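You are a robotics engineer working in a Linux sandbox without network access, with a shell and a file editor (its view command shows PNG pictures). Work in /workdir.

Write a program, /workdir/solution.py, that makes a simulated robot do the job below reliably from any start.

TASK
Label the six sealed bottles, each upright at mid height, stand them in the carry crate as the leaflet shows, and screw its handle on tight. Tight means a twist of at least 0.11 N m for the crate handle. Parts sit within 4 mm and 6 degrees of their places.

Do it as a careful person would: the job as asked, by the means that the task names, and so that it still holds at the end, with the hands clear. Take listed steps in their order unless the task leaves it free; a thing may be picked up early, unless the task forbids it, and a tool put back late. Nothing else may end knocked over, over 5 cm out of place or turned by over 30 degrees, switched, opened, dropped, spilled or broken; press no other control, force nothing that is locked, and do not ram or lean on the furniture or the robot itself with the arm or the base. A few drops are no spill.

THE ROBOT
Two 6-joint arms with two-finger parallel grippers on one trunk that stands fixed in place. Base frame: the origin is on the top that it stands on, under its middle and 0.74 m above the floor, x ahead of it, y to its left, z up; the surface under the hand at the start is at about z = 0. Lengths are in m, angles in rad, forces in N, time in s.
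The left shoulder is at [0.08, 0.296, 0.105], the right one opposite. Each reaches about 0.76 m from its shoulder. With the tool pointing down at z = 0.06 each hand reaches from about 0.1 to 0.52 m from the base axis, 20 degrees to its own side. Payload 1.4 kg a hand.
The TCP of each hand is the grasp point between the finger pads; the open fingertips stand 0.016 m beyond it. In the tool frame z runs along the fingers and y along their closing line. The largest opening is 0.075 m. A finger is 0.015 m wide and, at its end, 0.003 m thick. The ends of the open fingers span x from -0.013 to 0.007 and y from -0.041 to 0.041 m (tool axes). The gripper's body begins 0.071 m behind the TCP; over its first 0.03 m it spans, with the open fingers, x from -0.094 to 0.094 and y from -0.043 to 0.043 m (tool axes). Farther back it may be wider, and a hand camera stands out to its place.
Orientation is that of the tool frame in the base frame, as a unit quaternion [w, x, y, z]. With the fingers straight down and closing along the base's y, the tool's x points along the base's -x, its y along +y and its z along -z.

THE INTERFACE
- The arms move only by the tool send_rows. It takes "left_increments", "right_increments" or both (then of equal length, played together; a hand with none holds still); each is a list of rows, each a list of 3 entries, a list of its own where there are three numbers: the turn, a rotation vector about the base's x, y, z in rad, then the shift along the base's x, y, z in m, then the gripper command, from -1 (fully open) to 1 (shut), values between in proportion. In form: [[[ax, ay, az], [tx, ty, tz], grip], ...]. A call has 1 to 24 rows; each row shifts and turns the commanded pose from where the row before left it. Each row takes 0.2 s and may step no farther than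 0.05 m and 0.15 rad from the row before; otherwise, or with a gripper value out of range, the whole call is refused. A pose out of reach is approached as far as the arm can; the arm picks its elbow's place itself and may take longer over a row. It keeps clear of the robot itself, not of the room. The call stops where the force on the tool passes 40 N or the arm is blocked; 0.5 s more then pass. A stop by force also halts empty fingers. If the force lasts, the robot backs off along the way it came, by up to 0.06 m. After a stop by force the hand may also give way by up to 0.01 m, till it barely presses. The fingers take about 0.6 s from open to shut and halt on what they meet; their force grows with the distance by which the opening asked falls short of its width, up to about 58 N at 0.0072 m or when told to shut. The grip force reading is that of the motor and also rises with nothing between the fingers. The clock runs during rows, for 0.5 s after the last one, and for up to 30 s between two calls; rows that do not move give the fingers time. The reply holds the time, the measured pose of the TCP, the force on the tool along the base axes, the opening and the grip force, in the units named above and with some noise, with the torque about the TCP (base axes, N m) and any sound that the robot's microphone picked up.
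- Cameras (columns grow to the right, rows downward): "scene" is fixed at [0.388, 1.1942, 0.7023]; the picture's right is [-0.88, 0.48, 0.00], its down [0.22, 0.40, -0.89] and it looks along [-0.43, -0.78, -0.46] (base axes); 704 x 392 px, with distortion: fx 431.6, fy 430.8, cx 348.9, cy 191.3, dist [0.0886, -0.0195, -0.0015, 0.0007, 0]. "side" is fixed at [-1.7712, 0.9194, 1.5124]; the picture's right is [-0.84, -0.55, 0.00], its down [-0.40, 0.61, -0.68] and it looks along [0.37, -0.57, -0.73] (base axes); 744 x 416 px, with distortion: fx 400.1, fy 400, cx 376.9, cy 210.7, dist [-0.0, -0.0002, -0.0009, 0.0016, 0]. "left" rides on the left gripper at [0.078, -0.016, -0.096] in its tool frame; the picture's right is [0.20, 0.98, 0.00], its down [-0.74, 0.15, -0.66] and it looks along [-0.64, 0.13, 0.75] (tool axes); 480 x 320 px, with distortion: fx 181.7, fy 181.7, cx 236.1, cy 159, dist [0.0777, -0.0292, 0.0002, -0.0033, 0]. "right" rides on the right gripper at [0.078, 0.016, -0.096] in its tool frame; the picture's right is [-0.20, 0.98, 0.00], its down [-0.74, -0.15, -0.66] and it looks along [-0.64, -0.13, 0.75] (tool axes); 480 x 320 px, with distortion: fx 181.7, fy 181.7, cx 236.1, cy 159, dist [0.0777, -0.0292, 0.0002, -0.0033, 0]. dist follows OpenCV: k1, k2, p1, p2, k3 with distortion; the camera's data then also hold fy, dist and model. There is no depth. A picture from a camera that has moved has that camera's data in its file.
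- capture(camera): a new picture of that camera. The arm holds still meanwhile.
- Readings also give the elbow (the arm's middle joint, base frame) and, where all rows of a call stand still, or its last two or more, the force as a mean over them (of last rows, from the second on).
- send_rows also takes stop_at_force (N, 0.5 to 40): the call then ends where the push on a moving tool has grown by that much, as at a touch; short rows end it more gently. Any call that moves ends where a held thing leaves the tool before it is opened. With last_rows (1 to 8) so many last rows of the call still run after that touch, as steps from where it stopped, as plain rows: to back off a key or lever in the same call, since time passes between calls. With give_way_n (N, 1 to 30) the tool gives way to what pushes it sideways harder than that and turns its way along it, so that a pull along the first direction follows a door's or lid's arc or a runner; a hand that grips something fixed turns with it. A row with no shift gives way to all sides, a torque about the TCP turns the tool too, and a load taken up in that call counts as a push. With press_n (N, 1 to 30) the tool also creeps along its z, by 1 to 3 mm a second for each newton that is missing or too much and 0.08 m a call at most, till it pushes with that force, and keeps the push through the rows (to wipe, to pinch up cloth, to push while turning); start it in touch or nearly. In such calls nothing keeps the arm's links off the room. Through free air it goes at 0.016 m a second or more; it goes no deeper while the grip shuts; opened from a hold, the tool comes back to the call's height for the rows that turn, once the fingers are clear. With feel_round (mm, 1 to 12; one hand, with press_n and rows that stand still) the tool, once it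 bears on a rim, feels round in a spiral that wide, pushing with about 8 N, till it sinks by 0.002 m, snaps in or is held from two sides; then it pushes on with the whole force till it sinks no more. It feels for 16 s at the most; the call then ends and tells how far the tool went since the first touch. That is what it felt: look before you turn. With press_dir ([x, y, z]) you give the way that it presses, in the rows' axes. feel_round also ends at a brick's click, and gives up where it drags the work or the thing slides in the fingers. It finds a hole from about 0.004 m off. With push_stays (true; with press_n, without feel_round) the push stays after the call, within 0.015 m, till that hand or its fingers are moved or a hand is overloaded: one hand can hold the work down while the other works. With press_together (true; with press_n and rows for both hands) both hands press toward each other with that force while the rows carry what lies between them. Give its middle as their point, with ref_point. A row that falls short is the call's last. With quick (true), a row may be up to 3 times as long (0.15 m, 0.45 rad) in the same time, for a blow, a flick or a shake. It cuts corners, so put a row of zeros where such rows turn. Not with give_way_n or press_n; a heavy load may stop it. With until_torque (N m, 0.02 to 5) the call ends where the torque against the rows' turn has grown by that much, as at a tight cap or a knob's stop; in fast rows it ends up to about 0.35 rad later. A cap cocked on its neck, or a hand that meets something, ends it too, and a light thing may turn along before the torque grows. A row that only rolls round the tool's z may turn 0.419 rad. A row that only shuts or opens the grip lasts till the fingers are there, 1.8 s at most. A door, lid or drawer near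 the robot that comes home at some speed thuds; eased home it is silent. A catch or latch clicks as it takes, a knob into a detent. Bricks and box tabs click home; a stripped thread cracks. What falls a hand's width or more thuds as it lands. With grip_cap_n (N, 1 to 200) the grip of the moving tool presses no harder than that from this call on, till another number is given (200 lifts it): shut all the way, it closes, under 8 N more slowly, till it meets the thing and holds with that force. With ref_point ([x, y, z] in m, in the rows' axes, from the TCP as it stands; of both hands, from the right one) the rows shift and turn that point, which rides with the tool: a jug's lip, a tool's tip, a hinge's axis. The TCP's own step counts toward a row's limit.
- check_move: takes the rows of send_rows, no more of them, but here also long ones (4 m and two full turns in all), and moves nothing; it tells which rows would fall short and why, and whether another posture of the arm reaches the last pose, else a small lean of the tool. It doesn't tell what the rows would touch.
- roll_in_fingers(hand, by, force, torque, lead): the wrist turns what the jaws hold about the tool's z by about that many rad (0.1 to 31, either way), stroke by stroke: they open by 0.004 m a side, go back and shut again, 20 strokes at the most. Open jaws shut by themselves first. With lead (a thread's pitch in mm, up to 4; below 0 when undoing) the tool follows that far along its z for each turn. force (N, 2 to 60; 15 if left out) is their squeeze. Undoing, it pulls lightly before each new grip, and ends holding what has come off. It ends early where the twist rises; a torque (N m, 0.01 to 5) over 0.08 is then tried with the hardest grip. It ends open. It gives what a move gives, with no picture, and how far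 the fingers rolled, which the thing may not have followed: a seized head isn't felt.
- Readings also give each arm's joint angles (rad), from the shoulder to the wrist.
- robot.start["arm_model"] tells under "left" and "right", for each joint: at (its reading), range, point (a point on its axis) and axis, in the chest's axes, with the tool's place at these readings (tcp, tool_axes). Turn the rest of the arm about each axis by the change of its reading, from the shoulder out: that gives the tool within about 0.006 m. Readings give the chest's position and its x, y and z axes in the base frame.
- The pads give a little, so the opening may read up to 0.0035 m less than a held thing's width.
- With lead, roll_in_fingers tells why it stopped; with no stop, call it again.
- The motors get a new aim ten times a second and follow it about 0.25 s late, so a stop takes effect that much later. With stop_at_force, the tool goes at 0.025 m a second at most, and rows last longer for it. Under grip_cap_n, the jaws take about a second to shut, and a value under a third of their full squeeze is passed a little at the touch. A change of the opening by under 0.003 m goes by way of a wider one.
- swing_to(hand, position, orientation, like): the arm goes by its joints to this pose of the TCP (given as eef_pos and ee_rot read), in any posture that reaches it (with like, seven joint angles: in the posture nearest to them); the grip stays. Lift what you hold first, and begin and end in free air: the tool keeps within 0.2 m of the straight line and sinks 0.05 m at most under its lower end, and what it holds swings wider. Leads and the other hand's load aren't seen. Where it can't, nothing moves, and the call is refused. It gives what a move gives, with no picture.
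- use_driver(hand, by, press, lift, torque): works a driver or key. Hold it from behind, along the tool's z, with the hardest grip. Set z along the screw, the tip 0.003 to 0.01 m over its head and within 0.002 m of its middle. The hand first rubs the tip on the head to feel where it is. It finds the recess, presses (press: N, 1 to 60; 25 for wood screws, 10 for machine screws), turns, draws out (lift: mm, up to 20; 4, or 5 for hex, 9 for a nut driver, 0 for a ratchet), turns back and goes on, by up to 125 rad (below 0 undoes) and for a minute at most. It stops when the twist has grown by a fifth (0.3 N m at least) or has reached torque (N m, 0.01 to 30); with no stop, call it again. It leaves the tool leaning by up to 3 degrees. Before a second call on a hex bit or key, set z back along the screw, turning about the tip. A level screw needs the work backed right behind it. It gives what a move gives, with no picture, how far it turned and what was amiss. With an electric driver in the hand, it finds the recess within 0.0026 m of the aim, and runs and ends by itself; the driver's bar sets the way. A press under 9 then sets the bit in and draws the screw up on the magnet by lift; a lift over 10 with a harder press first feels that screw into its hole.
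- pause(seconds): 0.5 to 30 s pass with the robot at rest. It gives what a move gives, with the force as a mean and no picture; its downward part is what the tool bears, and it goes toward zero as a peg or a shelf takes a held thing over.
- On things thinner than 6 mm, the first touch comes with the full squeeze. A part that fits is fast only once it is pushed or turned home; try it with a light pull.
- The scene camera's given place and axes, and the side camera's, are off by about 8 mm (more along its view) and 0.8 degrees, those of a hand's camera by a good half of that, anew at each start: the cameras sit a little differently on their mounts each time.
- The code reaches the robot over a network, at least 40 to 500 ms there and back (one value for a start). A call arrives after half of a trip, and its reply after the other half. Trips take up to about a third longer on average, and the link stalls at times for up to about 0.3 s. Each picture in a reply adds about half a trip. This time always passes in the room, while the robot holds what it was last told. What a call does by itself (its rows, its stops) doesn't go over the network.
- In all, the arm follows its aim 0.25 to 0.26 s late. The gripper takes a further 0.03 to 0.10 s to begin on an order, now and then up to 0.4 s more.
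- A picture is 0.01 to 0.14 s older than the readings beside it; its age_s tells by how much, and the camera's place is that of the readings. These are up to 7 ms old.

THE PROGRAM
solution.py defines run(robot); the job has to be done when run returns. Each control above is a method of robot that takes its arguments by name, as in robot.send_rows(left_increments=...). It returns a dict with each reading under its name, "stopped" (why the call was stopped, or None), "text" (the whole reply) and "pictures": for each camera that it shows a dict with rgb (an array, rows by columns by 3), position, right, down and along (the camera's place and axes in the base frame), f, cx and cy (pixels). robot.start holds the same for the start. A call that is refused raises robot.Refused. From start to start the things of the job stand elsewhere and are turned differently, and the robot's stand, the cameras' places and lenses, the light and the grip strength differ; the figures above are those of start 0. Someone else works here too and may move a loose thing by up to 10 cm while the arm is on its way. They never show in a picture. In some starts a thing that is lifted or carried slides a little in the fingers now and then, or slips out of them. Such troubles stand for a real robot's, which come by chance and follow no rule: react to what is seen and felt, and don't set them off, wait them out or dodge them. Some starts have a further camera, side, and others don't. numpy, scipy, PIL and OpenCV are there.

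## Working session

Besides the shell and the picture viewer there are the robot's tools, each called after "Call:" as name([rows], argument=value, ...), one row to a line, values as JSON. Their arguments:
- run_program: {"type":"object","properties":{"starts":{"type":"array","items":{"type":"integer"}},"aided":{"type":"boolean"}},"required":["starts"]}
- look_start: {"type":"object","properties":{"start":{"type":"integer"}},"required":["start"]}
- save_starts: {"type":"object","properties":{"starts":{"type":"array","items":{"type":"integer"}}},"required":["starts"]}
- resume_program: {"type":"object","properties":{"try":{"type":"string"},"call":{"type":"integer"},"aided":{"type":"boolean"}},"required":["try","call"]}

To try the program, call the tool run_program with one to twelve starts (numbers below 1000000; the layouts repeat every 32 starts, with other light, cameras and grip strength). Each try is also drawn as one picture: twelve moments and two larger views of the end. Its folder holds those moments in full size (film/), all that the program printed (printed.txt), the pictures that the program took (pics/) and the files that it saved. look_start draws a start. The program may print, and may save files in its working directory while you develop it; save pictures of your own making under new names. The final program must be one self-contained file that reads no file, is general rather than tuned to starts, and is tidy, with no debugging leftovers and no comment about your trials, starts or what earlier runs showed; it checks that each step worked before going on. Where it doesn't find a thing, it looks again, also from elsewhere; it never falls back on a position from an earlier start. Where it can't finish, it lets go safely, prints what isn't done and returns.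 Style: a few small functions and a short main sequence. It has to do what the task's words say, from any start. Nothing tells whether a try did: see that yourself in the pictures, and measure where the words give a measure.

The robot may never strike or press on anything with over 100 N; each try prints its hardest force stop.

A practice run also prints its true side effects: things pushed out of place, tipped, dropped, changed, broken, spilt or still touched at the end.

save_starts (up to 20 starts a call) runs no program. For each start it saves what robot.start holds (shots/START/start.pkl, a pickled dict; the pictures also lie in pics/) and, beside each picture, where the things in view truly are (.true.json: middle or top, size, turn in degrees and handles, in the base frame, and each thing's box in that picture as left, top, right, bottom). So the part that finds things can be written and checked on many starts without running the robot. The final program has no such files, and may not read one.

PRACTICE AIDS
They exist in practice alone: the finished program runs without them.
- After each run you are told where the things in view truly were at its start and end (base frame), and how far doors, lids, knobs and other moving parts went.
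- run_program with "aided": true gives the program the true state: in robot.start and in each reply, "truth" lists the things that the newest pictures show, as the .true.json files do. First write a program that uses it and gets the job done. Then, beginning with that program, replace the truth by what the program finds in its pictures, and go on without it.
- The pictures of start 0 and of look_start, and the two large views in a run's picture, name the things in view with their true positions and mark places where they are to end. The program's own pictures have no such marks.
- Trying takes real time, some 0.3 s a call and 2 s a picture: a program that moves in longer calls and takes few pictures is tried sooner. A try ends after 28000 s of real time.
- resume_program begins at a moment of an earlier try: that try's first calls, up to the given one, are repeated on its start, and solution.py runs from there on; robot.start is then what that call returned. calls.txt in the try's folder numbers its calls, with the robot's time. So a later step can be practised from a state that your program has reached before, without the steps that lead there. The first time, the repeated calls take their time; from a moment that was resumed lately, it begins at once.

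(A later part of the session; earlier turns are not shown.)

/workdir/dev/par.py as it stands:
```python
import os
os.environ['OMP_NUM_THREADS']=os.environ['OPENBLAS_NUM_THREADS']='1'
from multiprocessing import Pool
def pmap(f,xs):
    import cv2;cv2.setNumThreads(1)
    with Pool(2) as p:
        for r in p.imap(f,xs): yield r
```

```bash
cd /workdir; cat src/h_*.py src/i_*.py src/j_*.py src/k_*.py
```

```text
# ------------------------------------------------------------------ labels

LABEL_GAP = 0.0368


def lay_plan(arm, cradle, load, lean, sway, last):
    """Rest the held bottle's bottom on the cradle's end stop, then let its cap turn in the fingers as it sinks."""
    pivot, yaw = cradle.point(-0.063, 0, 0.035), heading(cradle.pose[:3, 0])
    first, cap = np.arctan2(-load.pose[0, 2], -load.pose[2, 2]) - lean, apply(load.pose, [0, 0, CAP_HEIGHT])

    def pose(t):
        bottom = cradle.pose @ shift(-0.063, 0, 0.031) @ turn(1, lean + t * (np.pi / 2 - lean)) @ shift(0.003 * t - 0.011)
        T = tool_pose(apply(bottom, [0, 0, CAP_HEIGHT]), yaw, first + t * (last - first)) @ shift(*-cap)
        return arm.eased(T, pivot, sway)

    touch, *path = map(pose, np.arange(7) / 6)
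    hover, clear = arm.eased(shift(z=0.022) @ touch, most=14 * DEG), shift(z=0.06) @ path[-1]
    return Plan(angles=(lean, sway, last), hover=hover, touch=touch, path=path, clear=clear,
                legs=[([hover, touch], CAP_GAP, load), (path, CAP_GAP, None), ([path[-1], clear], LOOSE, None)])


def lay_plans(arm, cradle, load):
    return (lay_plan(arm, cradle, load, lean * DEG, sway * DEG, last * DEG)
            for sway, lean, last in product((0, 8, 16, 24), (28, 35, 21, 42), (10, 20, 0)))


def lay_in_cradle(arm, table, bottle, plan):
    view = go_to(arm, table, plan.hover, None, bottle)
    if set_down_if_slid(arm, table, view):
        return
    plan = lay_plan(arm, table.cradle, arm.load, *plan.angles)
    move = locate(arm, view, table.cradle, table.things(bottle, table.cradle))
    arm.settle(arm.eased(move @ shift(z=0.014) @ plan.touch), 0.002)
    arm.glide(move @ plan.touch, step=0.004)
    arm.squeeze(12)
    arm.glide(*(move @ T for T in plan.path), step=0.008)
    bottle.pose = lying_in(table.cradle).pose
    arm.open(LOOSE)
    arm.glide(move @ plan.clear)


def label_grip(crown, pitch):
    """The tool's pose for the label whose crown is at a pose; the fingertips hold its two edges."""
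    return crown @ tool_pose([0, 0, -0.008], np.pi / 2, pitch) @ shift(z=-0.009)


def label_plan(arm, table, bottle, slot, pitch):
    """From a place on the rack to the middle of the bottle in the cradle, with the label's top toward the cap."""
    grip = label_grip(table.rack.pose @ slot, pitch)
    crown = on_table(*bottle.point(z=LABEL_HEIGHT)[:2], heading(bottle.pose[:3, 2]) - np.pi / 2) @ shift(z=0.0682)
    drop, press = shift(z=0.0105) @ label_grip(crown, pitch), shift(z=0.0135) @ label_grip(crown, min(pitch, 5 * DEG))
    near, ready = arm.eased(shift(z=0.02) @ grip), arm.eased(shift(z=0.045) @ grip)
    hover, over = shift(z=0.035) @ drop, shift(z=0.035) @ press
    look = shift(*0.075 * bottle.pose[:3, 2]) @ hover
    return Plan(slot=slot, ready=ready, near=near, grip=grip, look=look, drop=drop, over=over, press=press,
                legs=[([ready, near, grip], 0.049, None), ([look, hover, drop], LOOSE, None), ([over, press], 0.015, None)])


def label_plans(arm, table, bottle):
    slots = sorted(table.slots, key=lambda slot: reach(apply(table.rack.pose, slot[:3, 3])))
    return (label_plan(arm, table, bottle, slot, pitch * DEG) for slot in slots for pitch in (5, -3, 13, 21, -10, 29, 37))


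def take_label(arm, table, plan):
    view = go_to(arm, table, plan.ready, 0.049)
    parts = [(LABEL, plan.slot), (RACK, np.eye(4))] + [(LABEL, slot) for slot in table.slots if slot is not plan.slot]
    label = Thing(LABEL, table.rack.pose @ plan.slot)
    move = locate(arm, view, table.rack, table.things(table.rack), parts)
    arm.settle(move @ plan.near)
    arm.creep(move @ plan.grip)
    arm.take(as_load(label, plan.grip), LABEL_GAP, 5, [move @ plan.near, move @ plan.ready])
    table.slots = [slot for slot in table.slots if slot is not plan.slot]


def stick_label(arm, table, bottle, plan):
    """Set the label on the bottle, press it down with the fingertips and check where it sits."""
    others = table.things(bottle, table.cradle)
    view = go_to(arm, table, plan.look)
    slip = check_load(arm, view)
    move = locate(arm, view, bottle, others)
    drop = move @ plan.drop @ slip
    arm.settle(shift(z=0.012) @ drop, 0.0008)
    arm.creep(drop)
    arm.open(0.045)
    bottle.labelled = True
    arm.glide(move @ plan.over, step=0.01)
    arm.open(0.015)
    arm.settle(move @ shift(z=0.012) @ plan.press, 0.002)
    arm.glide(move @ shift(z=-0.016) @ plan.press, step=0.004)
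    arm.glide(move @ plan.over, step=0.01)
    arm.open(WIDE)
    view, before = arm.look(), bottle.middle
    move = locate(arm, view, bottle, others)
    height = find_label([view], bottle, others, move @ inv(level_part(move, before)))
    if height is None:
        raise Setback("the label is not on the bottle")
    print(f"label stuck {1000 * height:.0f} mm above the bottom")


def laying_grips(arm, cradle):
    """The pitches of a cap grip from which a bottle can be laid in the cradle, each with some ways to do so."""
    loads = {pitch: as_load(Thing(BOTTLE, np.eye(4)), tool_pose([0, 0, CAP_HEIGHT], 0, pitch * DEG))
             for pitch in (30, 37, 44, 23)}
    lays = {pitch: list(islice((p for p in lay_plans(arm, cradle, load) if room_for(arm, p.legs, []) > 0), 12))
            for pitch, load in loads.items()}
    return {pitch: plans for pitch, plans in lays.items() if plans}


def bench_legs(arm, table, grips):
    """What the hand sweeps over the cradle and the rack while it labels a bottle."""
    lying, bare = lying_in(table.cradle), table.things(table.cradle, table.rack, *table.bottles)
    plans = [choose(arm, plans, bare, -1) for plans in (sum(grips.values(), []), raise_plans(arm, lying))]
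    plans += [choose(arm, (p for p in label_plans(arm, table, lying) if p.slot is slot), bare) for slot in table.slots]
    return [leg for plan in plans if plan for leg in plan.legs]


def cradle_next(arm, table, bare, grips, bench):
    """Lay one of the bare bottles in the cradle; those that lie, or stand in the way, go first."""
    bare = sorted(bare, key=lambda b: (b.upright, min(room_for(arm, bench, [b]), AMPLE), reach(b.middle)))
    for bottle in bare:
        if not bottle.upright and (move_bottle(arm, table, [bottle], bench) or clear_round(arm, table, bottle, bench)):
            return
        pick = bottle.upright and choose(arm, pick_plans(arm, bottle, grips), table.things(bottle))
        if pick:
            lay = plan_with_room(arm, table, grips[pick.pitch], [bottle, table.cradle], bench)
            if lay:
                pick_up(arm, table, pick)
                lay_in_cradle(arm, table, bottle, lay)
            return
    if not move_bottle(arm, table, bare, bench) and not any(clear_round(arm, table, b, bench) for b in bare):
        raise Setback("no bare bottle can be got at")


def labelling_step(arm, table):
    """Do the next piece of the labelling. Tells whether there was one."""
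    bottle = next((b for b in table.bottles if table.cradled(b)), None)
    bare = [b for b in table.bottles if not b.labelled]
    if bottle is None and not bare:
        return False
    if bottle is None or table.bench is None:
        grips = laying_grips(arm, table.cradle)
        table.bench = bench_legs(arm, table, grips)
    bench = table.bench if bare else []
    if bottle is None:
        cradle_next(arm, table, bare, grips, bench)
    elif bottle.labelled:
        plan = plan_with_room(arm, table, raise_plans(arm, bottle), [bottle, table.cradle], bench)
        if plan:
            raise_up(arm, table, plan)
            stand_down(arm, table, bottle, bench)
    else:
        plan = plan_with_room(arm, table, label_plans(arm, table, bottle), [bottle, table.cradle, table.rack], bench)
        if plan:
            take_label(arm, table, plan)
            stick_label(arm, table, bottle, plan)
    return True
# ------------------------------------------------------------------- crate

CRATE_PITCH = 15
# A bottle's way into a cell: its bottom's shift toward the side it leans to and its height (mm), its lean (degrees).
ENTRY = [(-5, 74, 15), (-5, 54, 15), (-5, 45, 15), (-5, 39, 15), (4, 35, 15), (3, 27, 8), (1, 17, 4), (0, 8, 2), (0, 0, 0)]
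# How far (mm) the hand may trail each of the later ones before the bottle counts as stuck.
TRAIL = (7, 7, 7.5, 11, 13, 13, 11)
RETRIES = np.array([[0, 0], [0, 4], [0, -4], [-7, 0], [7, 0], [-5, 6], [-5, -6], [5, 6], [5, -6]]) * MM


def row_of(table, colour):
    """The numbers of the cells for a colour. Amber takes the row toward the robot, unless a row is begun."""
    begun = [(table.cell_of(b) < 3) == (b.colour == "amber") for b in table.bottles if table.cell_of(b) is not None]
    amber_first = begun[0] if begun else table.crate.pose[0, 1] < 0
    return range(3) if amber_first == (colour == "amber") else range(3, 6)


def grip_yaw(table, bottle):
    """From where to grip a standing bottle so that its label looks outward when the hand faces the crate."""
    cell = table.crate.pose @ CELLS[row_of(table, bottle.colour)[1]]
    return bearing(cell[:3, 3]) + heading(bottle.pose[:3, 0]) - heading(cell[:3, 0])


def way_in(arm, cell, side, load):
    """The tool's poses for the ENTRY into a cell; the low edge of the leaning bottom finds the opening."""
    frame = shift(*cell[:3, 3]) @ turn(2, side)
    upright = inv(frame) @ cell @ inv(load.pose)
    return [arm.eased(frame @ shift(s * MM, 0, z * MM) @ turn(1, lean * DEG) @ upright,
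                      apply(frame, [0, 0, max(z * MM, 0.03)]), 4 * DEG) for s, z, lean in ENTRY]


def entry_plan(arm, cell, pitch, aside, side):
    """Bring a bottle to a cell from a side; its grip has a pitch and is turned aside from facing the cell."""
    cap = apply(cell, [0, 0, CAP_HEIGHT])
    load = as_load(Thing(BOTTLE, cell), tool_pose(cap, bearing(cap) + aside, pitch))
    path = way_in(arm, cell, side, load)
    look = arm.eased(shift(0.07 * np.cos(side), 0.07 * np.sin(side)) @ path[0])
    clear = arm.eased(path[-1] @ shift(z=-0.045))
    return Plan(cell=cell, side=side, look=look, load=load,
                legs=[([look], CAP_GAP, load), (path[::2], CAP_GAP, None), ([path[-1], clear], 0.042, None)])


def open_sides(table, cell):
    """The directions in which no crated bottle stands beside a cell, those toward the arm first."""
    gaps = np.array([b.place - cell[:3, 3] for b in table.crated()] + [[1, 1, 0]])[:, :2]
    for side in bearing(cell[:3, 3]) + np.pi + ASIDE * 1.25:
        lane = np.outer(np.arange(0, 0.1, 0.01), [np.cos(side), np.sin(side)])
        if np.linalg.norm(gaps[:, None] - lane, axis=2).min() > 0.054:
            yield side


def crate_plans(arm, table, bottles, number):
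    """Ways to take one of some standing bottles to a cell with its label outward."""
    cell, fixed = table.crate.pose @ CELLS[number], table.things(table.crate, *table.loose())
    for pitch, aside in product((CRATE_PITCH, 19, 24), ASIDE[:7] * 0.75):
        entries = (entry_plan(arm, cell, pitch * DEG, aside, side) for side in open_sides(table, cell))
        for entry in islice((e for e in entries if room_for(arm, e.legs, fixed) > 0.005), 2):
            for bottle in bottles:
                pick = pick_plan(arm, bottle, bottle.pose @ inv(entry.load.pose))
                if arm.reaches(pick.ready, pick.grip, pick.lifted):
                    yield Plan(pick=pick, entry=entry, number=number, legs=pick.legs + entry.legs)


def lower_in(arm, path):
    """Go down a way in with a light shiver. If the bottle sticks, go back up and tell so."""
    for k, trail in enumerate(TRAIL, 1):
        poses = straight(path[k - 1], path[k], 0.002)
        arm.play([arm.joints(T) + 0.3 * SHIVER * (-1) ** n for n, T in enumerate(poses)] + [arm.joints(path[k])])
        if arm.pose[2, 3] - path[k][2, 3] > trail * MM:
            arm.glide(*path[k - 1::-1], step=0.006)
            return False
    return True


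def put_in_crate(arm, table, plan):
    bottle, entry = plan.pick.bottle, plan.entry
    for attempt, offset in enumerate(RETRIES):
        if attempt % 3 == 0:
            if attempt:
                arm.glide(entry.look, step=0.01)
            view = arm.look() if attempt else go_to(arm, table, entry.look, None, bottle)
            if set_down_if_slid(arm, table, view):
                return
            cell = table.crate.pose @ CELLS[plan.number]
            cell = locate_crate(arm, view, table) @ cell
        path = way_in(arm, shift(*apply(turn(2, entry.side), [*offset, 0])) @ cell, entry.side, arm.load)
        arm.glide(path[0], step=0.01)
        arm.settle(path[1], 0.001)
        if lower_in(arm, path[1:]):
            break
    else:
        arm.glide(path[0], entry.look, step=0.01)
        raise Setback("the bottle does not go into its cell")
    arm.glide(shift(z=-0.003) @ path[-1], step=0.004)
    bottle.pose = table.crate.pose @ CELLS[plan.number]
    arm.open(0.042)
    arm.glide(arm.eased(path[-1] @ shift(z=-0.045)), step=0.01)


def locate_crate(arm, view, table):
    """Locate the crate together with the bottles in it."""
    crated = table.crated()
    others = table.things(table.crate, arm.load.thing, *crated)
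    move = locate(arm, view, table.crate, others, [(CRATE, np.eye(4))] + [(BOTTLE, cell) for cell in crated.values()])
    for bottle, cell in crated.items():
        bottle.pose = table.crate.pose @ cell
    return move


def crating_step(arm, table):
    """Do the next piece of filling the crate, far cells first. Tells whether there was one."""
    taken = [table.cell_of(b) for b in table.bottles]
    empty = [n for n in range(6) if n not in taken]
    if not empty:
        return False
    number = max(empty, key=lambda n: reach((table.crate.pose @ CELLS[n])[:3, 3]))
    bottles = [b for b in table.loose() if number in row_of(table, b.colour)]
    bottles.sort(key=lambda b: np.linalg.norm(b.middle - table.crate.place))
    blocked = []
    for plan in crate_plans(arm, table, [b for b in bottles if b.upright and b.spin_known], number):
        if room_for(arm, plan.pick.legs, table.things(*table.loose())) > 0.002:
            plan.in_way = [b for b in table.loose() if b is not plan.pick.bottle and room_for(arm, plan.legs, [b]) < 0.007]
            if not plan.in_way:
                pick_up(arm, table, plan.pick)
                put_in_crate(arm, table, plan)
                return True
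            blocked.append(plan)
    plan = min(blocked, key=lambda p: len(p.in_way), default=Plan(in_way=[], legs=[]))
    if not move_bottle(arm, table, plan.in_way + bottles, plan.legs):
        raise Setback("no bottle can be got at")
    return True
# ------------------------------------------------------------------ handle

BAR, ENGAGED = 0.147, 0.052
FORK, STROKE, SLACK = 0.028, 100 * DEG, 20 * DEG
TWIST, PRY, SAG = 0.2, 6.0, 0.0025
PECKS = np.array(sorted(([3.2 * i + 1.6 * j, 2.8 * j, 0] for i in range(-5, 6) for j in range(-3, 4)),
                        key=lambda offset: np.hypot(offset[0], 1.2 * offset[1]))) * MM


def way_to_stud(arm, crate, load, yaw):
    """The tool's poses that lower the held handle's foot toward the stud; high up the handle may lean."""
    feet = [crate.point(z=height) for height in (0.18, 0.155, 0.13, 0.11, 0.09, 0.07)]
    return [arm.eased(shift(*foot) @ turn(2, yaw) @ inv(load.pose), foot, max(0.0, 4 * (foot[2] - 0.08))) for foot in feet]


def mount_plan(arm, table, quarter, slack, pitch, side):
    """Grip the bar across or by its ends, draw the handle from its stand and lower it between the rows."""
    handle, crate = table.handle, table.crate
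    bar, gap = handle.point(z=BAR), (0.045, OPEN)[quarter % 2]
    turned = about(bar, turn(2, slack)) @ handle.pose
    grip = tool_pose(bar, heading(turned[:3, 0]) + quarter * np.pi / 2, pitch)
    load, width = as_load(handle, grip, turned), (0.015, 0.058)[quarter % 2]
    ready, drawn = arm.eased(shift(z=0.03) @ grip @ shift(z=-0.02)), shift(z=0.034) @ grip
    lifted = arm.eased(shift(z=0.02) @ drawn)
    yaw, back = bearing(crate.place) - quarter * np.pi / 2, bearing(crate.place) + side
    path = way_to_stud(arm, crate, load, yaw)
    look = arm.eased(shift(-0.135 * np.cos(back), -0.135 * np.sin(back), 0.01) @ path[-1])
    return Plan(ready=ready, grip=grip, drawn=drawn, lifted=lifted, look=look, yaw=yaw, load=load, gap=gap, width=width,
                legs=[([ready, grip], gap, None), ([drawn], width, None), ([lifted, look, path[0]], width, load),
                      (path, width, None)])


def mount_plans(arm, table):
    handle = table.handle
    quarters = sorted(range(4), key=lambda q: abs(wrap(heading(handle.pose[:3, 0]) + q * np.pi / 2 - bearing(handle.place))))
    for slack, pitch, quarter, side in product((0, 15, -15), (24, 30, 37, 44, 52, 60), quarters[:2], (0, 25, -25)):
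        yield mount_plan(arm, table, quarter, slack * DEG, pitch * DEG, side * DEG)


def take_handle(arm, table, plan):
    handle = table.handle
    view = go_to(arm, table, plan.ready, plan.gap)
    move = locate(arm, view, handle, table.things(handle))
    arm.settle(move @ plan.grip)
    arm.take(plan.load, plan.width, 40, [move @ plan.drawn, arm.eased(move @ plan.lifted)], 0.004)


def sink(arm, hover, depth):
    """Lower the tool gently from a pose. Tells how far it really got."""
    arm.play([arm.joints(shift(z=-t * depth) @ hover) + 0.15 * SHIVER * (-1) ** k
              for k, t in enumerate(np.minimum(np.arange(1, 11) / 7, 1))] + [arm.joints(shift(z=-depth) @ hover)])
    return hover[2, 3] - arm.pose[2, 3]


def peck(arm, hover, offsets, deepest):
    """Lower the held handle here and there, till its foot goes in, but not too deep. Tells whether it did."""
    for offset in offsets:
        top = shift(*offset) @ hover
        arm.settle(top, 0.001, 2)
        depth = sink(arm, top, 0.017)
        if depth > 0.0115:
            depth = sink(arm, shift(z=-0.017) @ top, 0.013) + 0.017
            if depth < deepest:
                arm.glide(shift(z=-depth) @ top, step=0.004)
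                return True
        arm.glide(top, step=0.008)
    return False


def feel_for_stud(arm, table, plan, offsets):
    """The handle's foot sinks a little on the stud, more when it slips over it, most on the bridge beside it."""
    handle, crate = table.handle, table.crate
    view = go_to(arm, table, plan.look, None, handle)
    check_load(arm, view)
    path = way_to_stud(arm, crate, arm.load, plan.yaw)
    move = shift(*SAG * unit(crate.place - [*BASE, 0])) @ locate_crate(arm, view, table)
    path = [arm.eased(move @ T) for T in path]
    along = crate.pose[:3, 0] * np.sign(crate.pose[:3, 0] @ path[-1][:3, 2])
    beside = [arm.eased(shift(*-0.028 * along) @ T) for T in path]
    arm.travel(beside[0], table.things(handle))
    arm.glide(*beside[1:], step=0.008)
    arm.settle(beside[-1], 0.002)
    bridge = sink(arm, beside[-1], 0.033)
    arm.glide(beside[-1], step=0.008)
    found = peck(arm, shift(z=0.023 - bridge) @ path[-1], apply(turn(2, heading(along)), offsets), 0.0216)
    if not found:
        arm.glide(*beside[::-1], step=0.008)
    return found


def mount_handle(arm, table, plan):
    if not any(feel_for_stud(arm, table, plan, PECKS[:count] + [x * MM, y * MM, 0])
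               for count, x, y in ((19, 0, 0), (19, 1.6, 0.9), (31, 1.6, -0.9))):
        raise Setback("the handle does not go onto its stud")
    table.handle.pose = on_table(*table.crate.place[:2], heading((arm.pose @ arm.load.pose)[:3, 0])) @ shift(z=ENGAGED)
    table.mounted = True
    arm.open(plan.gap)
    arm.glide(arm.eased(shift(z=0.045) @ arm.target), step=0.008)


def stroke_plan(arm, handle, pitch):
    """The half-open fingers straddle the bar and turn it clockwise, like a fork."""
    bar = handle.point(z=BAR + 0.001)
    across = wrap(2 * (bearing(bar) - heading(handle.pose[:3, 0]) + 30 * DEG)) / 2 - 30 * DEG
    first = max(np.arctan2(np.sin(across) * np.cos(pitch), np.cos(across)), -STROKE)
    poses = [tool_pose(bar, bearing(bar), pitch, roll) for roll in np.linspace(first, STROKE, 5)]
    over = [arm.eased(shift(z=0.045) @ T) for T in (poses[0], poses[-1])]
    return Plan(pitch=pitch, first=first, entry=poses[0], over=over[0], legs=[(poses + over, 0.045, None)])


def turn_bar(arm, entry, angle):
    """Roll the hand slowly by an angle. Tells whether it stalled: the twist rose, or the bar pries the fingers apart."""
    for part in np.array_split(np.arange(0.02, angle, 0.02), int(angle / 0.48) + 1):
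        stopped = arm.play([arm.joints(entry @ turn(2, roll)) for roll in part], until_torque=TWIST)
        if stopped or arm.grip_force > PRY:
            return not stopped or "torque" in stopped
    return False


def tighten(arm, table):
    """One stroke on the handle."""
    handle = table.handle
    plan = choose(arm, (stroke_plan(arm, handle, pitch * DEG) for pitch in (18, 22, 27, 32, 38)), table.things(handle), -0.004)
    if plan is None:
        raise Setback("the handle is out of reach")
    move = locate(arm, go_to(arm, table, plan.over, 0.045), handle, table.bottles)
    plan = stroke_plan(arm, handle, plan.pitch)
    entry = shift(z=apply(move, handle.middle)[2] - handle.middle[2]) @ plan.entry
    arm.settle(entry, 0.002)
    arm.open(FORK)
    table.stalls = table.stalls + 1 if turn_bar(arm, entry, STROKE - plan.first) else 0
    handle.pose[:3, :3] = turn(2, heading(np.cross(arm.pose[:3, 1], [0, 0, 1])) + SLACK)[:3, :3]
    arm.open(0.045)
    arm.glide(arm.eased(shift(z=0.045) @ arm.target), step=0.015)


def handle_step(arm, table):
    """Do the next piece of screwing on the handle. Tells whether there was one."""
    if table.tight:
        return False
    if not table.mounted:
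        plan = choose(arm, mount_plans(arm, table), table.things(table.handle), 0.001)
        if plan is None:
            raise Setback("the handle cannot be got at")
        take_handle(arm, table, plan)
        mount_handle(arm, table, plan)
    else:
        tighten(arm, table)
    return True
# -------------------------------------------------------------------- main

def put_back(arm, table):
    """Return what the hand holds to where it was taken from."""
    load = arm.load
    check_load(arm, go_to(arm, table, load.way[-1], None, load.thing))
    *down, home = (arm.eased(T @ load.first @ inv(load.pose)) for T in load.way[::-1])
    arm.glide(*down, step=0.008)
    if load.shape is not HANDLE:
        arm.settle(down[-1])
        arm.glide(shift(z=-0.002) @ home, step=0.004)
    elif not peck(arm, shift(z=0.004) @ down[-1], PECKS[:19], np.inf):
        raise Setback("the handle does not go back into its stand")
    arm.open(load.gap)


def back_off(arm):
    clear = arm.eased(shift(z=0.045) @ arm.target)
    if arm.reaches(clear):
        arm.glide(clear, step=0.008)


def let_go(arm, table):
    """After a setback: set down what the hand still holds, open it and draw it back."""
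    load = arm.load
    if load is not None and abs(arm.gap - load.width) < 0.005:
        back_off(arm)
        if load.shape is BOTTLE and not load.thing.upright and load.width < 0.04:
            stand_down(arm, table, load.thing)
        else:
            put_back(arm, table)
    else:
        arm.open(min(arm.gap + 0.012, OPEN))
    back_off(arm)


def attempt(action, *arguments):
    """Tells whether an action went through."""
    try:
        action(*arguments)
        return True
    except Setback as trouble:
        print(f"setback: {trouble}")
        return False


def work(arm, table, skew, budget):
    survey(arm, table, skew)
    for _ in budget:
        if not (labelling_step(arm, table) or crating_step(arm, table) or handle_step(arm, table)):
            return


def report(table):
    missing = {"bottles to label": 6 - sum(b.labelled for b in table.bottles), "bottles to crate": 6 - len(table.crated()),
               "handle to screw tight": int(not table.tight)}
    print("not done: " + ", ".join(f"{n} {what}" for what, n in missing.items() if n) if any(missing.values()) else "done")


def run(robot):
    park_right_arm(robot)
    arm, table = Arm(robot, "left"), Table()
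    arm.rise(0.24)
    budget = iter(range(100))
    for skew in (0, 6, -6, 3, -3, 9, -9, 0):
        if attempt(work, arm, table, skew, budget):
            break
        if not attempt(let_go, arm, table):
            attempt(let_go, arm, table)
    attempt(arm.travel, fk(HIGHWAY + [-60 * DEG, 0, 0, 0, 0, 0]), table.things())
    report(table)
```

```bash
cd /workdir/dev; cat harness.py; cat ed.py; cat sur.py; cat rs.sh; wc -l *.py | tail -50
```

```text
"""dev harness: logs skills against the truth, saves the state before each skill for resume_program"""
import sys,io,os,pickle,traceback,time,functools
import build,rec
M=build.load()
from main import *
np.set_printoptions(precision=1,suppress=True,linewidth=170)
SH=dict(BOTTLE=BOTTLE,LABEL=LABEL,RACK=RACK,CRADLE=CRADLE,CRATE=CRATE,HANDLE=HANDLE,STAND=STAND,**{f'S{k}':s for k,s in enumerate(SLOTS)})
NAME={BOTTLE:'sealed bottle',CRADLE:'bottle cradle',CRATE:'carry crate',HANDLE:'crate handle',RACK:'sticky label',LABEL:'sticky label',STAND:'handle stand'}
class P(pickle.Pickler):
    def persistent_id(s,o):
        if isinstance(o,rec.Rec): return 'robot'
        return next((k for k,v in SH.items() if v is o),None)
def dumps(o): f=io.BytesIO();P(f).dump(o);return f.getvalue()
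def loads(b,robot=None):
    u=pickle.Unpickler(io.BytesIO(b));u.persistent_load=lambda k:robot if k=='robot' else SH[k];return u.load()
G=Plan(robot=None,base=0,states={},f=None,notes=[])
def n(): return G.base+len(G.robot.log)-1
def log(*a): print(*a,file=G.f,flush=True)
def nearest(name,p):
    T=[t for t in G.robot.truth or [] if t['name']==name]
    return min(T,key=lambda t:np.linalg.norm(t['centre']-p)) if T else None
def err(thing):
    p=thing.middle
    t=nearest(NAME[thing.shape],p)
    if t is None or thing.shape is RACK: return ''
    return 'err %s z %.1f tilt %s yaw %.1f/%s'%(1000*(p-t['centre'])[:2],1000*t['centre'][2],t.get('tilt'),heading(thing.pose[:3,0])/DEG,t['yaw'])
def hook(name,after=None,before=None,obj=M):
    f=getattr(obj,name)
    @functools.wraps(f)
    def g(*a,**k):
        if G.robot is None: return f(*a,**k)
        if before: before(*a,**k)
        r=f(*a,**k)
        if after: after(r,*a,**k)
        return r
    setattr(obj,name,g)
def mark(name):
    def b(arm,table,*a,**k):
        G.arm,G.table=arm,table
        if name.endswith('_step'): G.states[n()]=dumps((arm,table))
        else: log(f'[{n()} t{G.robot.last["clock"]:.0f}] {name}',*(['r %.2f az %.0f'%(reach(x.middle),bearing(x.middle)/DEG) for x in a if isinstance(x,Thing)]))
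    hook(name,before=b)
for nm in 'survey labelling_step crating_step handle_step pick_up raise_up carry_to_cradle stand_down lay_in_cradle take_label stick_label put_in_crate take_handle mount_handle tighten let_go put_back'.split():
    if hasattr(M,nm): mark(nm)
def a_fit(r,views,thing,others,parts=None,*a,**k):
    move,hits=r[:2]
    moved=Thing(thing.shape,move@thing.pose)
    log(f'   {n()} fit {NAME[thing.shape].split()[-1]} views {len(views)} move',1000*(moved.middle-thing.middle),'rot',step_between(np.eye(4),move)[1]/DEG,'hits %.2f'%hits,err(moved))
    G.notes.append((n(),'fit',dumps((thing.shape,thing.pose,move,parts,[(o.shape,o.pose) for o in others],views[0].tool,views[0].pose))))
hook('fit_thing',a_fit)
hook('share',lambda r,views,hue,*a,**k: log('      share',hue,'%.2f'%r) if sys._getframe(2).f_code.co_name=='locate' else None)
def a_label(r,views,bottle,*a,**k):
    t=nearest('sticky label',bottle.point(.025,0,.075));b=nearest('sealed bottle',bottle.middle)
    s=''
    if t and b:
        d=np.array(t['centre'])-b['centre'];s='true height %.1f spin err %.1f'%(78.5+1000*d@bottle.pose[:3,2],np.arctan2(d@bottle.pose[:3,1],d@bottle.pose[:3,0])/DEG)+' radial %.1f'%(1000*np.hypot(d@bottle.pose[:3,1],d@bottle.pose[:3,0]))
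    log(f'   {n()} label',r and round(1000*r,1),s)
hook('find_label',a_label)
hook('take',lambda r,arm,*a,**k:log(f'   {n()} gap %.1f > %.1f'%(1000*arm.load.width,1000*arm.gap)),obj=Arm)
hook('lower_in',lambda r,arm,path:log(f'   {n()} lower_in',r))
hook('sink',lambda r,arm,h,d:log(f'   {n()} sink {d} {r:.4f}'))
hook('turn_bar',lambda r,arm,*a:log(f'   {n()} turn_bar',r,arm.grip_force,G.robot.last['left_moment']))
hook('settle',lambda r,arm,T,*a,**k:log(f'   {n()} settle',1000*step_between(T,arm.pose)[0],step_between(T,arm.pose)[1]/DEG,'pitch %.0f'%(np.arccos(-T[2,2])/DEG)),obj=Arm)
hook('play',lambda r,arm,*a,**k:r and log(f'   {n()} STOP',r,''),obj=Arm)
def b_load(arm,*a,**k): G.l0=arm.load.pose
hook('check_load',lambda r,arm,*a,**k:log(f'   {n()} load',1000*step_between(G.l0,arm.load.pose)[0],step_between(G.l0,arm.load.pose)[1]/DEG,err(Thing(arm.load.shape,arm.pose@arm.load.pose))),b_load)
hook('calibrate',lambda r,*a:log('   offsets',r[0]/DEG,'mount',1000*(r[1]-MOUNT)[:3,3]))
def mode_b():
    sv=M.survey
    def survey(arm,table,*a):
        sv(arm,table,*a)
        for b in table.bottles: b.labelled=b.spin_known=True
        table.slots=list(SLOTS)
    M.survey=survey
    def fl(views,bottle,*a,**k): bottle.spin_known=True;return .075
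    M.find_label=fl
def strip_test():
    tb=M.turn_bar
    def turn_bar(arm,entry,angle):
        r=tb(arm,entry,angle)
        if r and G.table.stalls==1:
            T=arm.target
            for k in range(1,16):
                arm.play([arm.joints(T@turn(2,.03*k))]*2);L=G.robot.last;h=[t for t in L['truth'] if t['name'] in('crate handle','carry crate')]
                log('   strip %d lag %.3f'%(k,arm.aim[5]-arm.q[5]),L['left_moment'],arm.grip_force,arm.gap,[t['yaw'] for t in h],[l for l in L['text'].split('\n') if 'crack' in l])
        return r
    M.turn_bar=turn_bar
def main(robot,body=None,resume=None):
    import re
    st=re.search(r'_start(\d+)',os.getcwd());G.start=st=int(st.group(1)) if st else 0
    if 100000<=st<300000: mode_b()
    if 200000<=st<400000: strip_test()
    G.robot=robot=rec.Rec(robot);G.f=open('log.txt','w');log(os.getcwd())
    M.print=lambda *a:(log(f'   {n()} PRINT',*a),str(a[0]).startswith(('setback','not done','done')) and print(n(),*a))
    try:
        if resume:
            import glob
            d=glob.glob(f'/workdir/runs/{resume[0]}*')[0];G.base=resume[1]
            G.arm,G.table=loads(pickle.load(open(d+'/states.pkl','rb'))[0][resume[1]],robot)
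            body(robot,G.arm,G.table)
        else: (body or M.run)(robot)
        print('ran to the end at call',n(),'t',robot.last['clock'])
    except Exception as e:
        tb=traceback.extract_tb(e.__traceback__);print(repr(e),'call',n(),'>'.join(f'{f.name}:{f.lineno}' for f in tb[1:] if f.name!='g'))
        try: robot.capture(camera='left');robot.capture(camera='scene')
        except Exception: pass
    finally:
        robot.save();pickle.dump((G.states,G.notes,G.base),open('states.pkl','wb'));G.f.close()
def steps(robot,arm,table):
    while M.labelling_step(arm,table) or M.crating_step(arm,table) or M.handle_step(arm,table): pass
import glob
def path(k): return glob.glob(f'/workdir/src/{k}_*.py')[0]
def sub(k,a,b):
    p=path(k);s=open(p).read();assert s.count(a)==1,(p,a,s.count(a));open(p,'w').write(s.replace(a,b))
def cut(k,a,b,new):
    p=path(k);s=open(p).read();i=s.index(a);j=s.index(b,i+1) if b else len(s);open(p,'w').write(s[:i]+new+s[j:])
"""all recorded surveys with cached calibration"""
from par import *
from dv import *
import re
def surveys(runs=None):
    out=[]
    for d in sorted(glob.glob('/workdir/runs/0*_start*')):
        r=int(os.path.basename(d)[:3])
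        if r<31 or (runs and r not in runs) or not os.path.exists(d+'/rec.pkl'): continue
        if r==31: out.append((d,0));continue
        if not os.path.exists(d+'/log.txt'): continue
        t=open(d+'/log.txt').read()
        if os.path.exists(d+'/states.pkl') and pickle.load(open(d+'/states.pkl','rb'))[2]: continue
        out+=[(d,int(m)) for m in re.findall(r'\[(\d+) t\d+\] survey\n   offsets',t)]
    return out
def name(k): return os.path.basename(k[0]).replace('_start',':')+':%d'%k[1]
def load(k):
    f='/workdir/tmp/sv_%s.pkl'%name(k).replace(':','_')
    if not os.path.exists(f):
        C=[c for c in captures(pickle.load(open(k[0]+'/rec.pkl','rb'))) if c['k']>k[1]][:16 if '031_' in k[0] else 19]
        V=[View(c['pic'],c['gap']) for c in C];off,mount=calibrate(V)
        pickle.dump(([(c['pic'],c['gap']) for c in C],[v.tool for v in V],off,mount,alltruth(C)),open(f,'wb'))
    P,tools,off,mount,T=pickle.load(open(f,'rb'));V=[View(*p) for p in P]
    for v,o in zip(V,tools): v.place(o,mount)
    return V,T,off,mount
if __name__=='__main__':
    S=surveys();print(len(S))
    def one(k): load(k);return name(k)
    print(*pmap(one,S))
#!/bin/bash
# rs.sh [try call [body]]
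if [ -z "$1" ]; then A=""; else A=",harness.${3:-steps},('$1',$2)"; fi
printf "import sys; sys.path.insert(0,'/workdir/dev')\nimport harness\ndef run(robot): harness.main(robot$A)\n" > /workdir/solution.py
cd /workdir/dev; python -c "import harness"
    21 lb2.py
    14 ld.py
    74 lib.py
    13 mklay.py
     9 mo.py
    45 outline_fit.py
    32 outline_fit2.py
    13 ov.py
     7 par.py
    10 pk.py
    72 plan.py
    34 pri.py
     7 rd.py
    12 rec.py
    15 room.py
    15 rz.py
    22 show.py
    17 sp.py
    29 sur.py
    13 survey028.py
     9 sv.py
    11 t1.py
     9 t10.py
    19 t11.py
     4 t12.py
    13 t13.py
     7 t14.py
    13 t15.py
     9 t16.py
    37 t17.py
    12 t18.py
     8 t19.py
    12 t2.py
    15 t20.py
    36 t21.py
    10 t3.py
     5 t4.py
    12 t5.py
    15 t6.py
     9 t7.py
    10 t8.py
    32 t9.py
    18 topv.py
    11 tr.py
    33 truecal.py
    30 truecal2.py
    31 ver.py
    15 view.py
   101 vis.py
  1811 total
```

```bash
cd /workdir/dev; cat dry.py; cat show.py; cat lb2.py
```

```text
from par import *
from dv import *
import sys,traceback
LAY=pickle.load(open('../tmp/layouts.pkl','rb'))
def mktable(k):
    s,T=LAY[k];t=Table();t.crate=Thing(CRATE,tpose(named(T,'carry crate')[0]))
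    c=named(T,'bottle cradle');t.cradle=Thing(CRADLE,tpose(c[0]))
    lb=named(T,'sticky label');t.rack=Thing(RACK,tpose(dict(centre=np.mean([l['centre'] for l in lb],0),yaw=lb[0]['yaw'])))
    t.handle=Thing(HANDLE,tpose(named(T,'crate handle')[0])@shift(z=.01));t.stand=Thing(STAND,on_table(*t.handle.place[:2]))
    rng=np.random.default_rng(k);cols=list(rng.permutation(['amber']*3+['green']*3))
    for b,c in zip(named(T,'sealed bottle'),cols):
        if b['centre'][2]>.05: P=on_table(*b['centre'][:2])
        else: P=shift(*b['centre'])@turn(2,(b['yaw']+CAPDIR.get((k,round(b['centre'][0],2)),90))*DEG)@turn(1,np.pi/2)@shift(z=-.0785)
        t.bottles.append(Thing(BOTTLE,P,c))
    lf=[t.crate.place[0]+.21,t.crate.place[1]];ymax=max(b.middle[1] for b in t.bottles)+.04
    X,Y=GRID[...,0],GRID[...,1];bare=(X>-.04)&(X<.56)&(Y<max(ymax,.45))&(Y>t.rack.place[1]-.06)&~((X>lf[0]-.097)&(abs(Y-lf[1])<.21))
    t.bare=cv2.distanceTransform(bare.astype(np.uint8),cv2.DIST_L2,5)*CELL
    return t
CAPDIR={(31,.23):-90,(19,.25):-90}
class Fake(Arm):
    def __init__(s,table):
        s.side=1;s.offsets=np.zeros(6);s.base=np.eye(4);s.mount=MOUNT;s.load=None;s.q=s.aim=ik(tool_pose(polar(0,.28,.34),0,42*DEG));s.gap=.075;s.jaws=-1;s.rows=0;s.table=table;s.moment=s.force=0;s.looks=0
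    def play(s,postures,**o):
        P=np.array(postures)
        if joint_room(P).min()<.005: raise Setback('out of reach %s'%np.round(P[joint_room(P).argmin()],2))
        T=fk(np.vstack([s.aim,P]))
        for m,w in map(step_between,T,T[1:]): assert np.linalg.norm(m)<.05 and np.linalg.norm(w)<.15,'row too long'
        s.q=s.aim=P[-1];s.rows+=len(P)
        if s.jaws<1: s.gap=(1-s.jaws)*OPEN/2
    def take(s,load,width,force,way,step=.008): s.jaws=1.;s.gap=width;s.load=load;s.glide(*way,step=step)
    def look(s): s.looks+=1
M.locate=lambda *a,**k:np.eye(4)
M.check_load=lambda *a:np.eye(4)
Fake.grip_force=0
def fsink(arm,hover,depth):
    arm.play([arm.joints(shift(z=-t*depth)@hover) for t in (.3,.6,1)]);return {.033:.025,.017:.0155,.013:-.001}[depth]
M.sink=fsink
tb0=M.turn_bar
def ftb(arm,entry,angle):
    r=tb0(arm,entry,angle);arm.turned=getattr(arm,'turned',0)+angle-20*DEG;return arm.turned>6*np.pi
M.turn_bar=ftb
def fl(views,bottle,others,move=None):
    if not bottle.upright: bottle.pose=bottle.pose@turn(2,np.arctan2(bottle.pose[2,1],bottle.pose[2,0]))
    bottle.spin_known=True;return .075
M.find_label=fl
M.print=lambda *a:None
def one(k):
    t0=time.time();log=[]
    try:
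        t=mktable(k);arm=Fake(t)
        for nm,c in(('pick_up','p'),('raise_up','r'),('lay_in_cradle','L'),('stick_label','S'),('stand_down','d'),('put_in_crate','C'),('carry_to_cradle','K'),('mount_handle','H'),('tighten','t')):
            f=ORIG.setdefault(nm,getattr(M,nm))
            setattr(M,nm,(lambda f,c:lambda *a,**kw:(log.append(c),f(*a,**kw))[1])(f,c))
        n=0
        if os.environ.get('H'):
            t.slots=[]
            for b,c in zip(t.bottles,CELLS): b.pose=t.crate.pose@c;b.labelled=True
        if OFF: arm.offsets=np.random.default_rng(k+100*OFF).uniform(-1,1,6)*[.5,.5,2.5,2.5,3,4]*DEG;arm.base=base_error(arm.offsets)
        while M.labelling_step(arm,t) or (not os.environ.get('P1') and (M.crating_step(arm,t) or hasattr(M,'handle_step') and M.handle_step(arm,t))):
            n+=1
            if n>55: raise Setback('loop')
        r='ok'
    except Exception as e:
        tb=traceback.extract_tb(e.__traceback__);r=repr(e)+' @'+'>'.join(f.name for f in tb[1:] if f.name!='<lambda>')
        if not isinstance(e,Setback): r+=':%d'%tb[-1].lineno
    return '%2d %s %s %.0fs'%(k,''.join(log).replace('pLSrd','*').replace('pC','C').replace('pd'*5,'#'),r,time.time()-t0)
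ORIG={};OFF=int(os.environ.get('OFF',0))
if __name__=='__main__':
    for l in pmap(one,[int(a) for a in sys.argv[1:]] or sorted(LAY)): print(l,flush=True)
"""show.py run start call... : overlay of fitted edges (magenta=prior, green=fit)"""
import harness,sys,build
build.load=lambda:harness.M
from dv import *
def fits(run,s=None):
    d=rundir(run,s);L=pickle.load(open(d+'/rec.pkl','rb'));st,notes,base=pickle.load(open(d+'/states.pkl','rb'))
    C={c['k']+base:c for c in captures(L)}
    return C,[(n,harness.loads(b)) for n,k,b in notes if k=='fit'],st
def mkview(c,tool,pose):
    v=View(c['pic'],c['gap']);v.place(tool,inv(tool)@pose);return v
if __name__=='__main__':
    run=int(sys.argv[1]);C,F,st=fits(run,None if sys.argv[2]=='-' else sys.argv[2]);ims=[]
    sc=float(os.environ.get('SC',1.6))
    for call in map(int,sys.argv[3:]):
        f=[x for n,x in F if n==call]
        if f:
            shape,pose,move,parts,others,tool,cam=f[0];v=mkview(C[call],tool,cam);O=[harness.Thing(s,p) for s,p in others];parts=parts or [(shape,np.eye(4))]
            im=overlay(v,[carried(P,model_edges(v,parts,P,O)) for P in (pose,move@pose)][0 if os.environ.get('PR') else 1:],sc,cols=((255,0,255),(0,255,0))[0 if os.environ.get('PR') else 1:])
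        else:
            im=C[call]['pic']['rgb'];im=cv2.resize(im,(int(480*sc),int(320*sc)))[::-1,::-1]
        ims.append(txt(im,call))
    sheet(ims,2 if len(ims)>1 else 1,'/workdir/tmp/a.png')
"""close views of the cradled bottle, with its true pose in the frame of the held label"""
from show import *
import re
def cases(run=38):
    out=[]
    for d in sorted(glob.glob(f'/workdir/runs/{run:03d}_*')):
        s=d.split('start')[1];t=open(d+'/log.txt').read();C,F,st=fits(run,s)
        for m in re.finditer(r'stick_label r (\S+).*\n\s+(\d+) load \[(.*?)\].*?err \[(.*?)\].*\n.*?rot \[.*?\] hits (\S+) err \[(.*?)\]',t):
            a=int(m[2]);le,be=(np.array(m[i].split(),float) for i in(4,6));shape,pose,move,parts,others,tool,cam=[x for n,x in F if n==a][0]
            out.append(Plan(name=f'{s}:{a}',view=mkview(C[a],tool,cam),prior=pose,fit=move@pose,true=shift(0,MM*(le[1]-be[1]))@move@pose,others=[Thing(*o) for o in others]))
    return out
def unroll(v,pose,r=.0235):
    up=heading(pose[2,:2]);a,z=np.meshgrid(up+np.arange(-50,51,2)*DEG,np.arange(80,165,.25)*MM)
    return sample(v.smooth,v.project(apply(pose,np.dstack([r*np.cos(a),r*np.sin(a),z]))))
if __name__=='__main__':
    ims=[]
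    for c in cases():
        im=cv2.resize(unroll(c.view,c.true).astype(np.uint8),(60,680))[::-1].copy()
        for z in range(90,165,10): im[680-(z-80)*8,:8]=(255,0,0)
        ims.append(im);print(c.name,end=' ')
    cv2.imwrite('/workdir/tmp/a.png',np.hstack(ims)[:,:,::-1])
```

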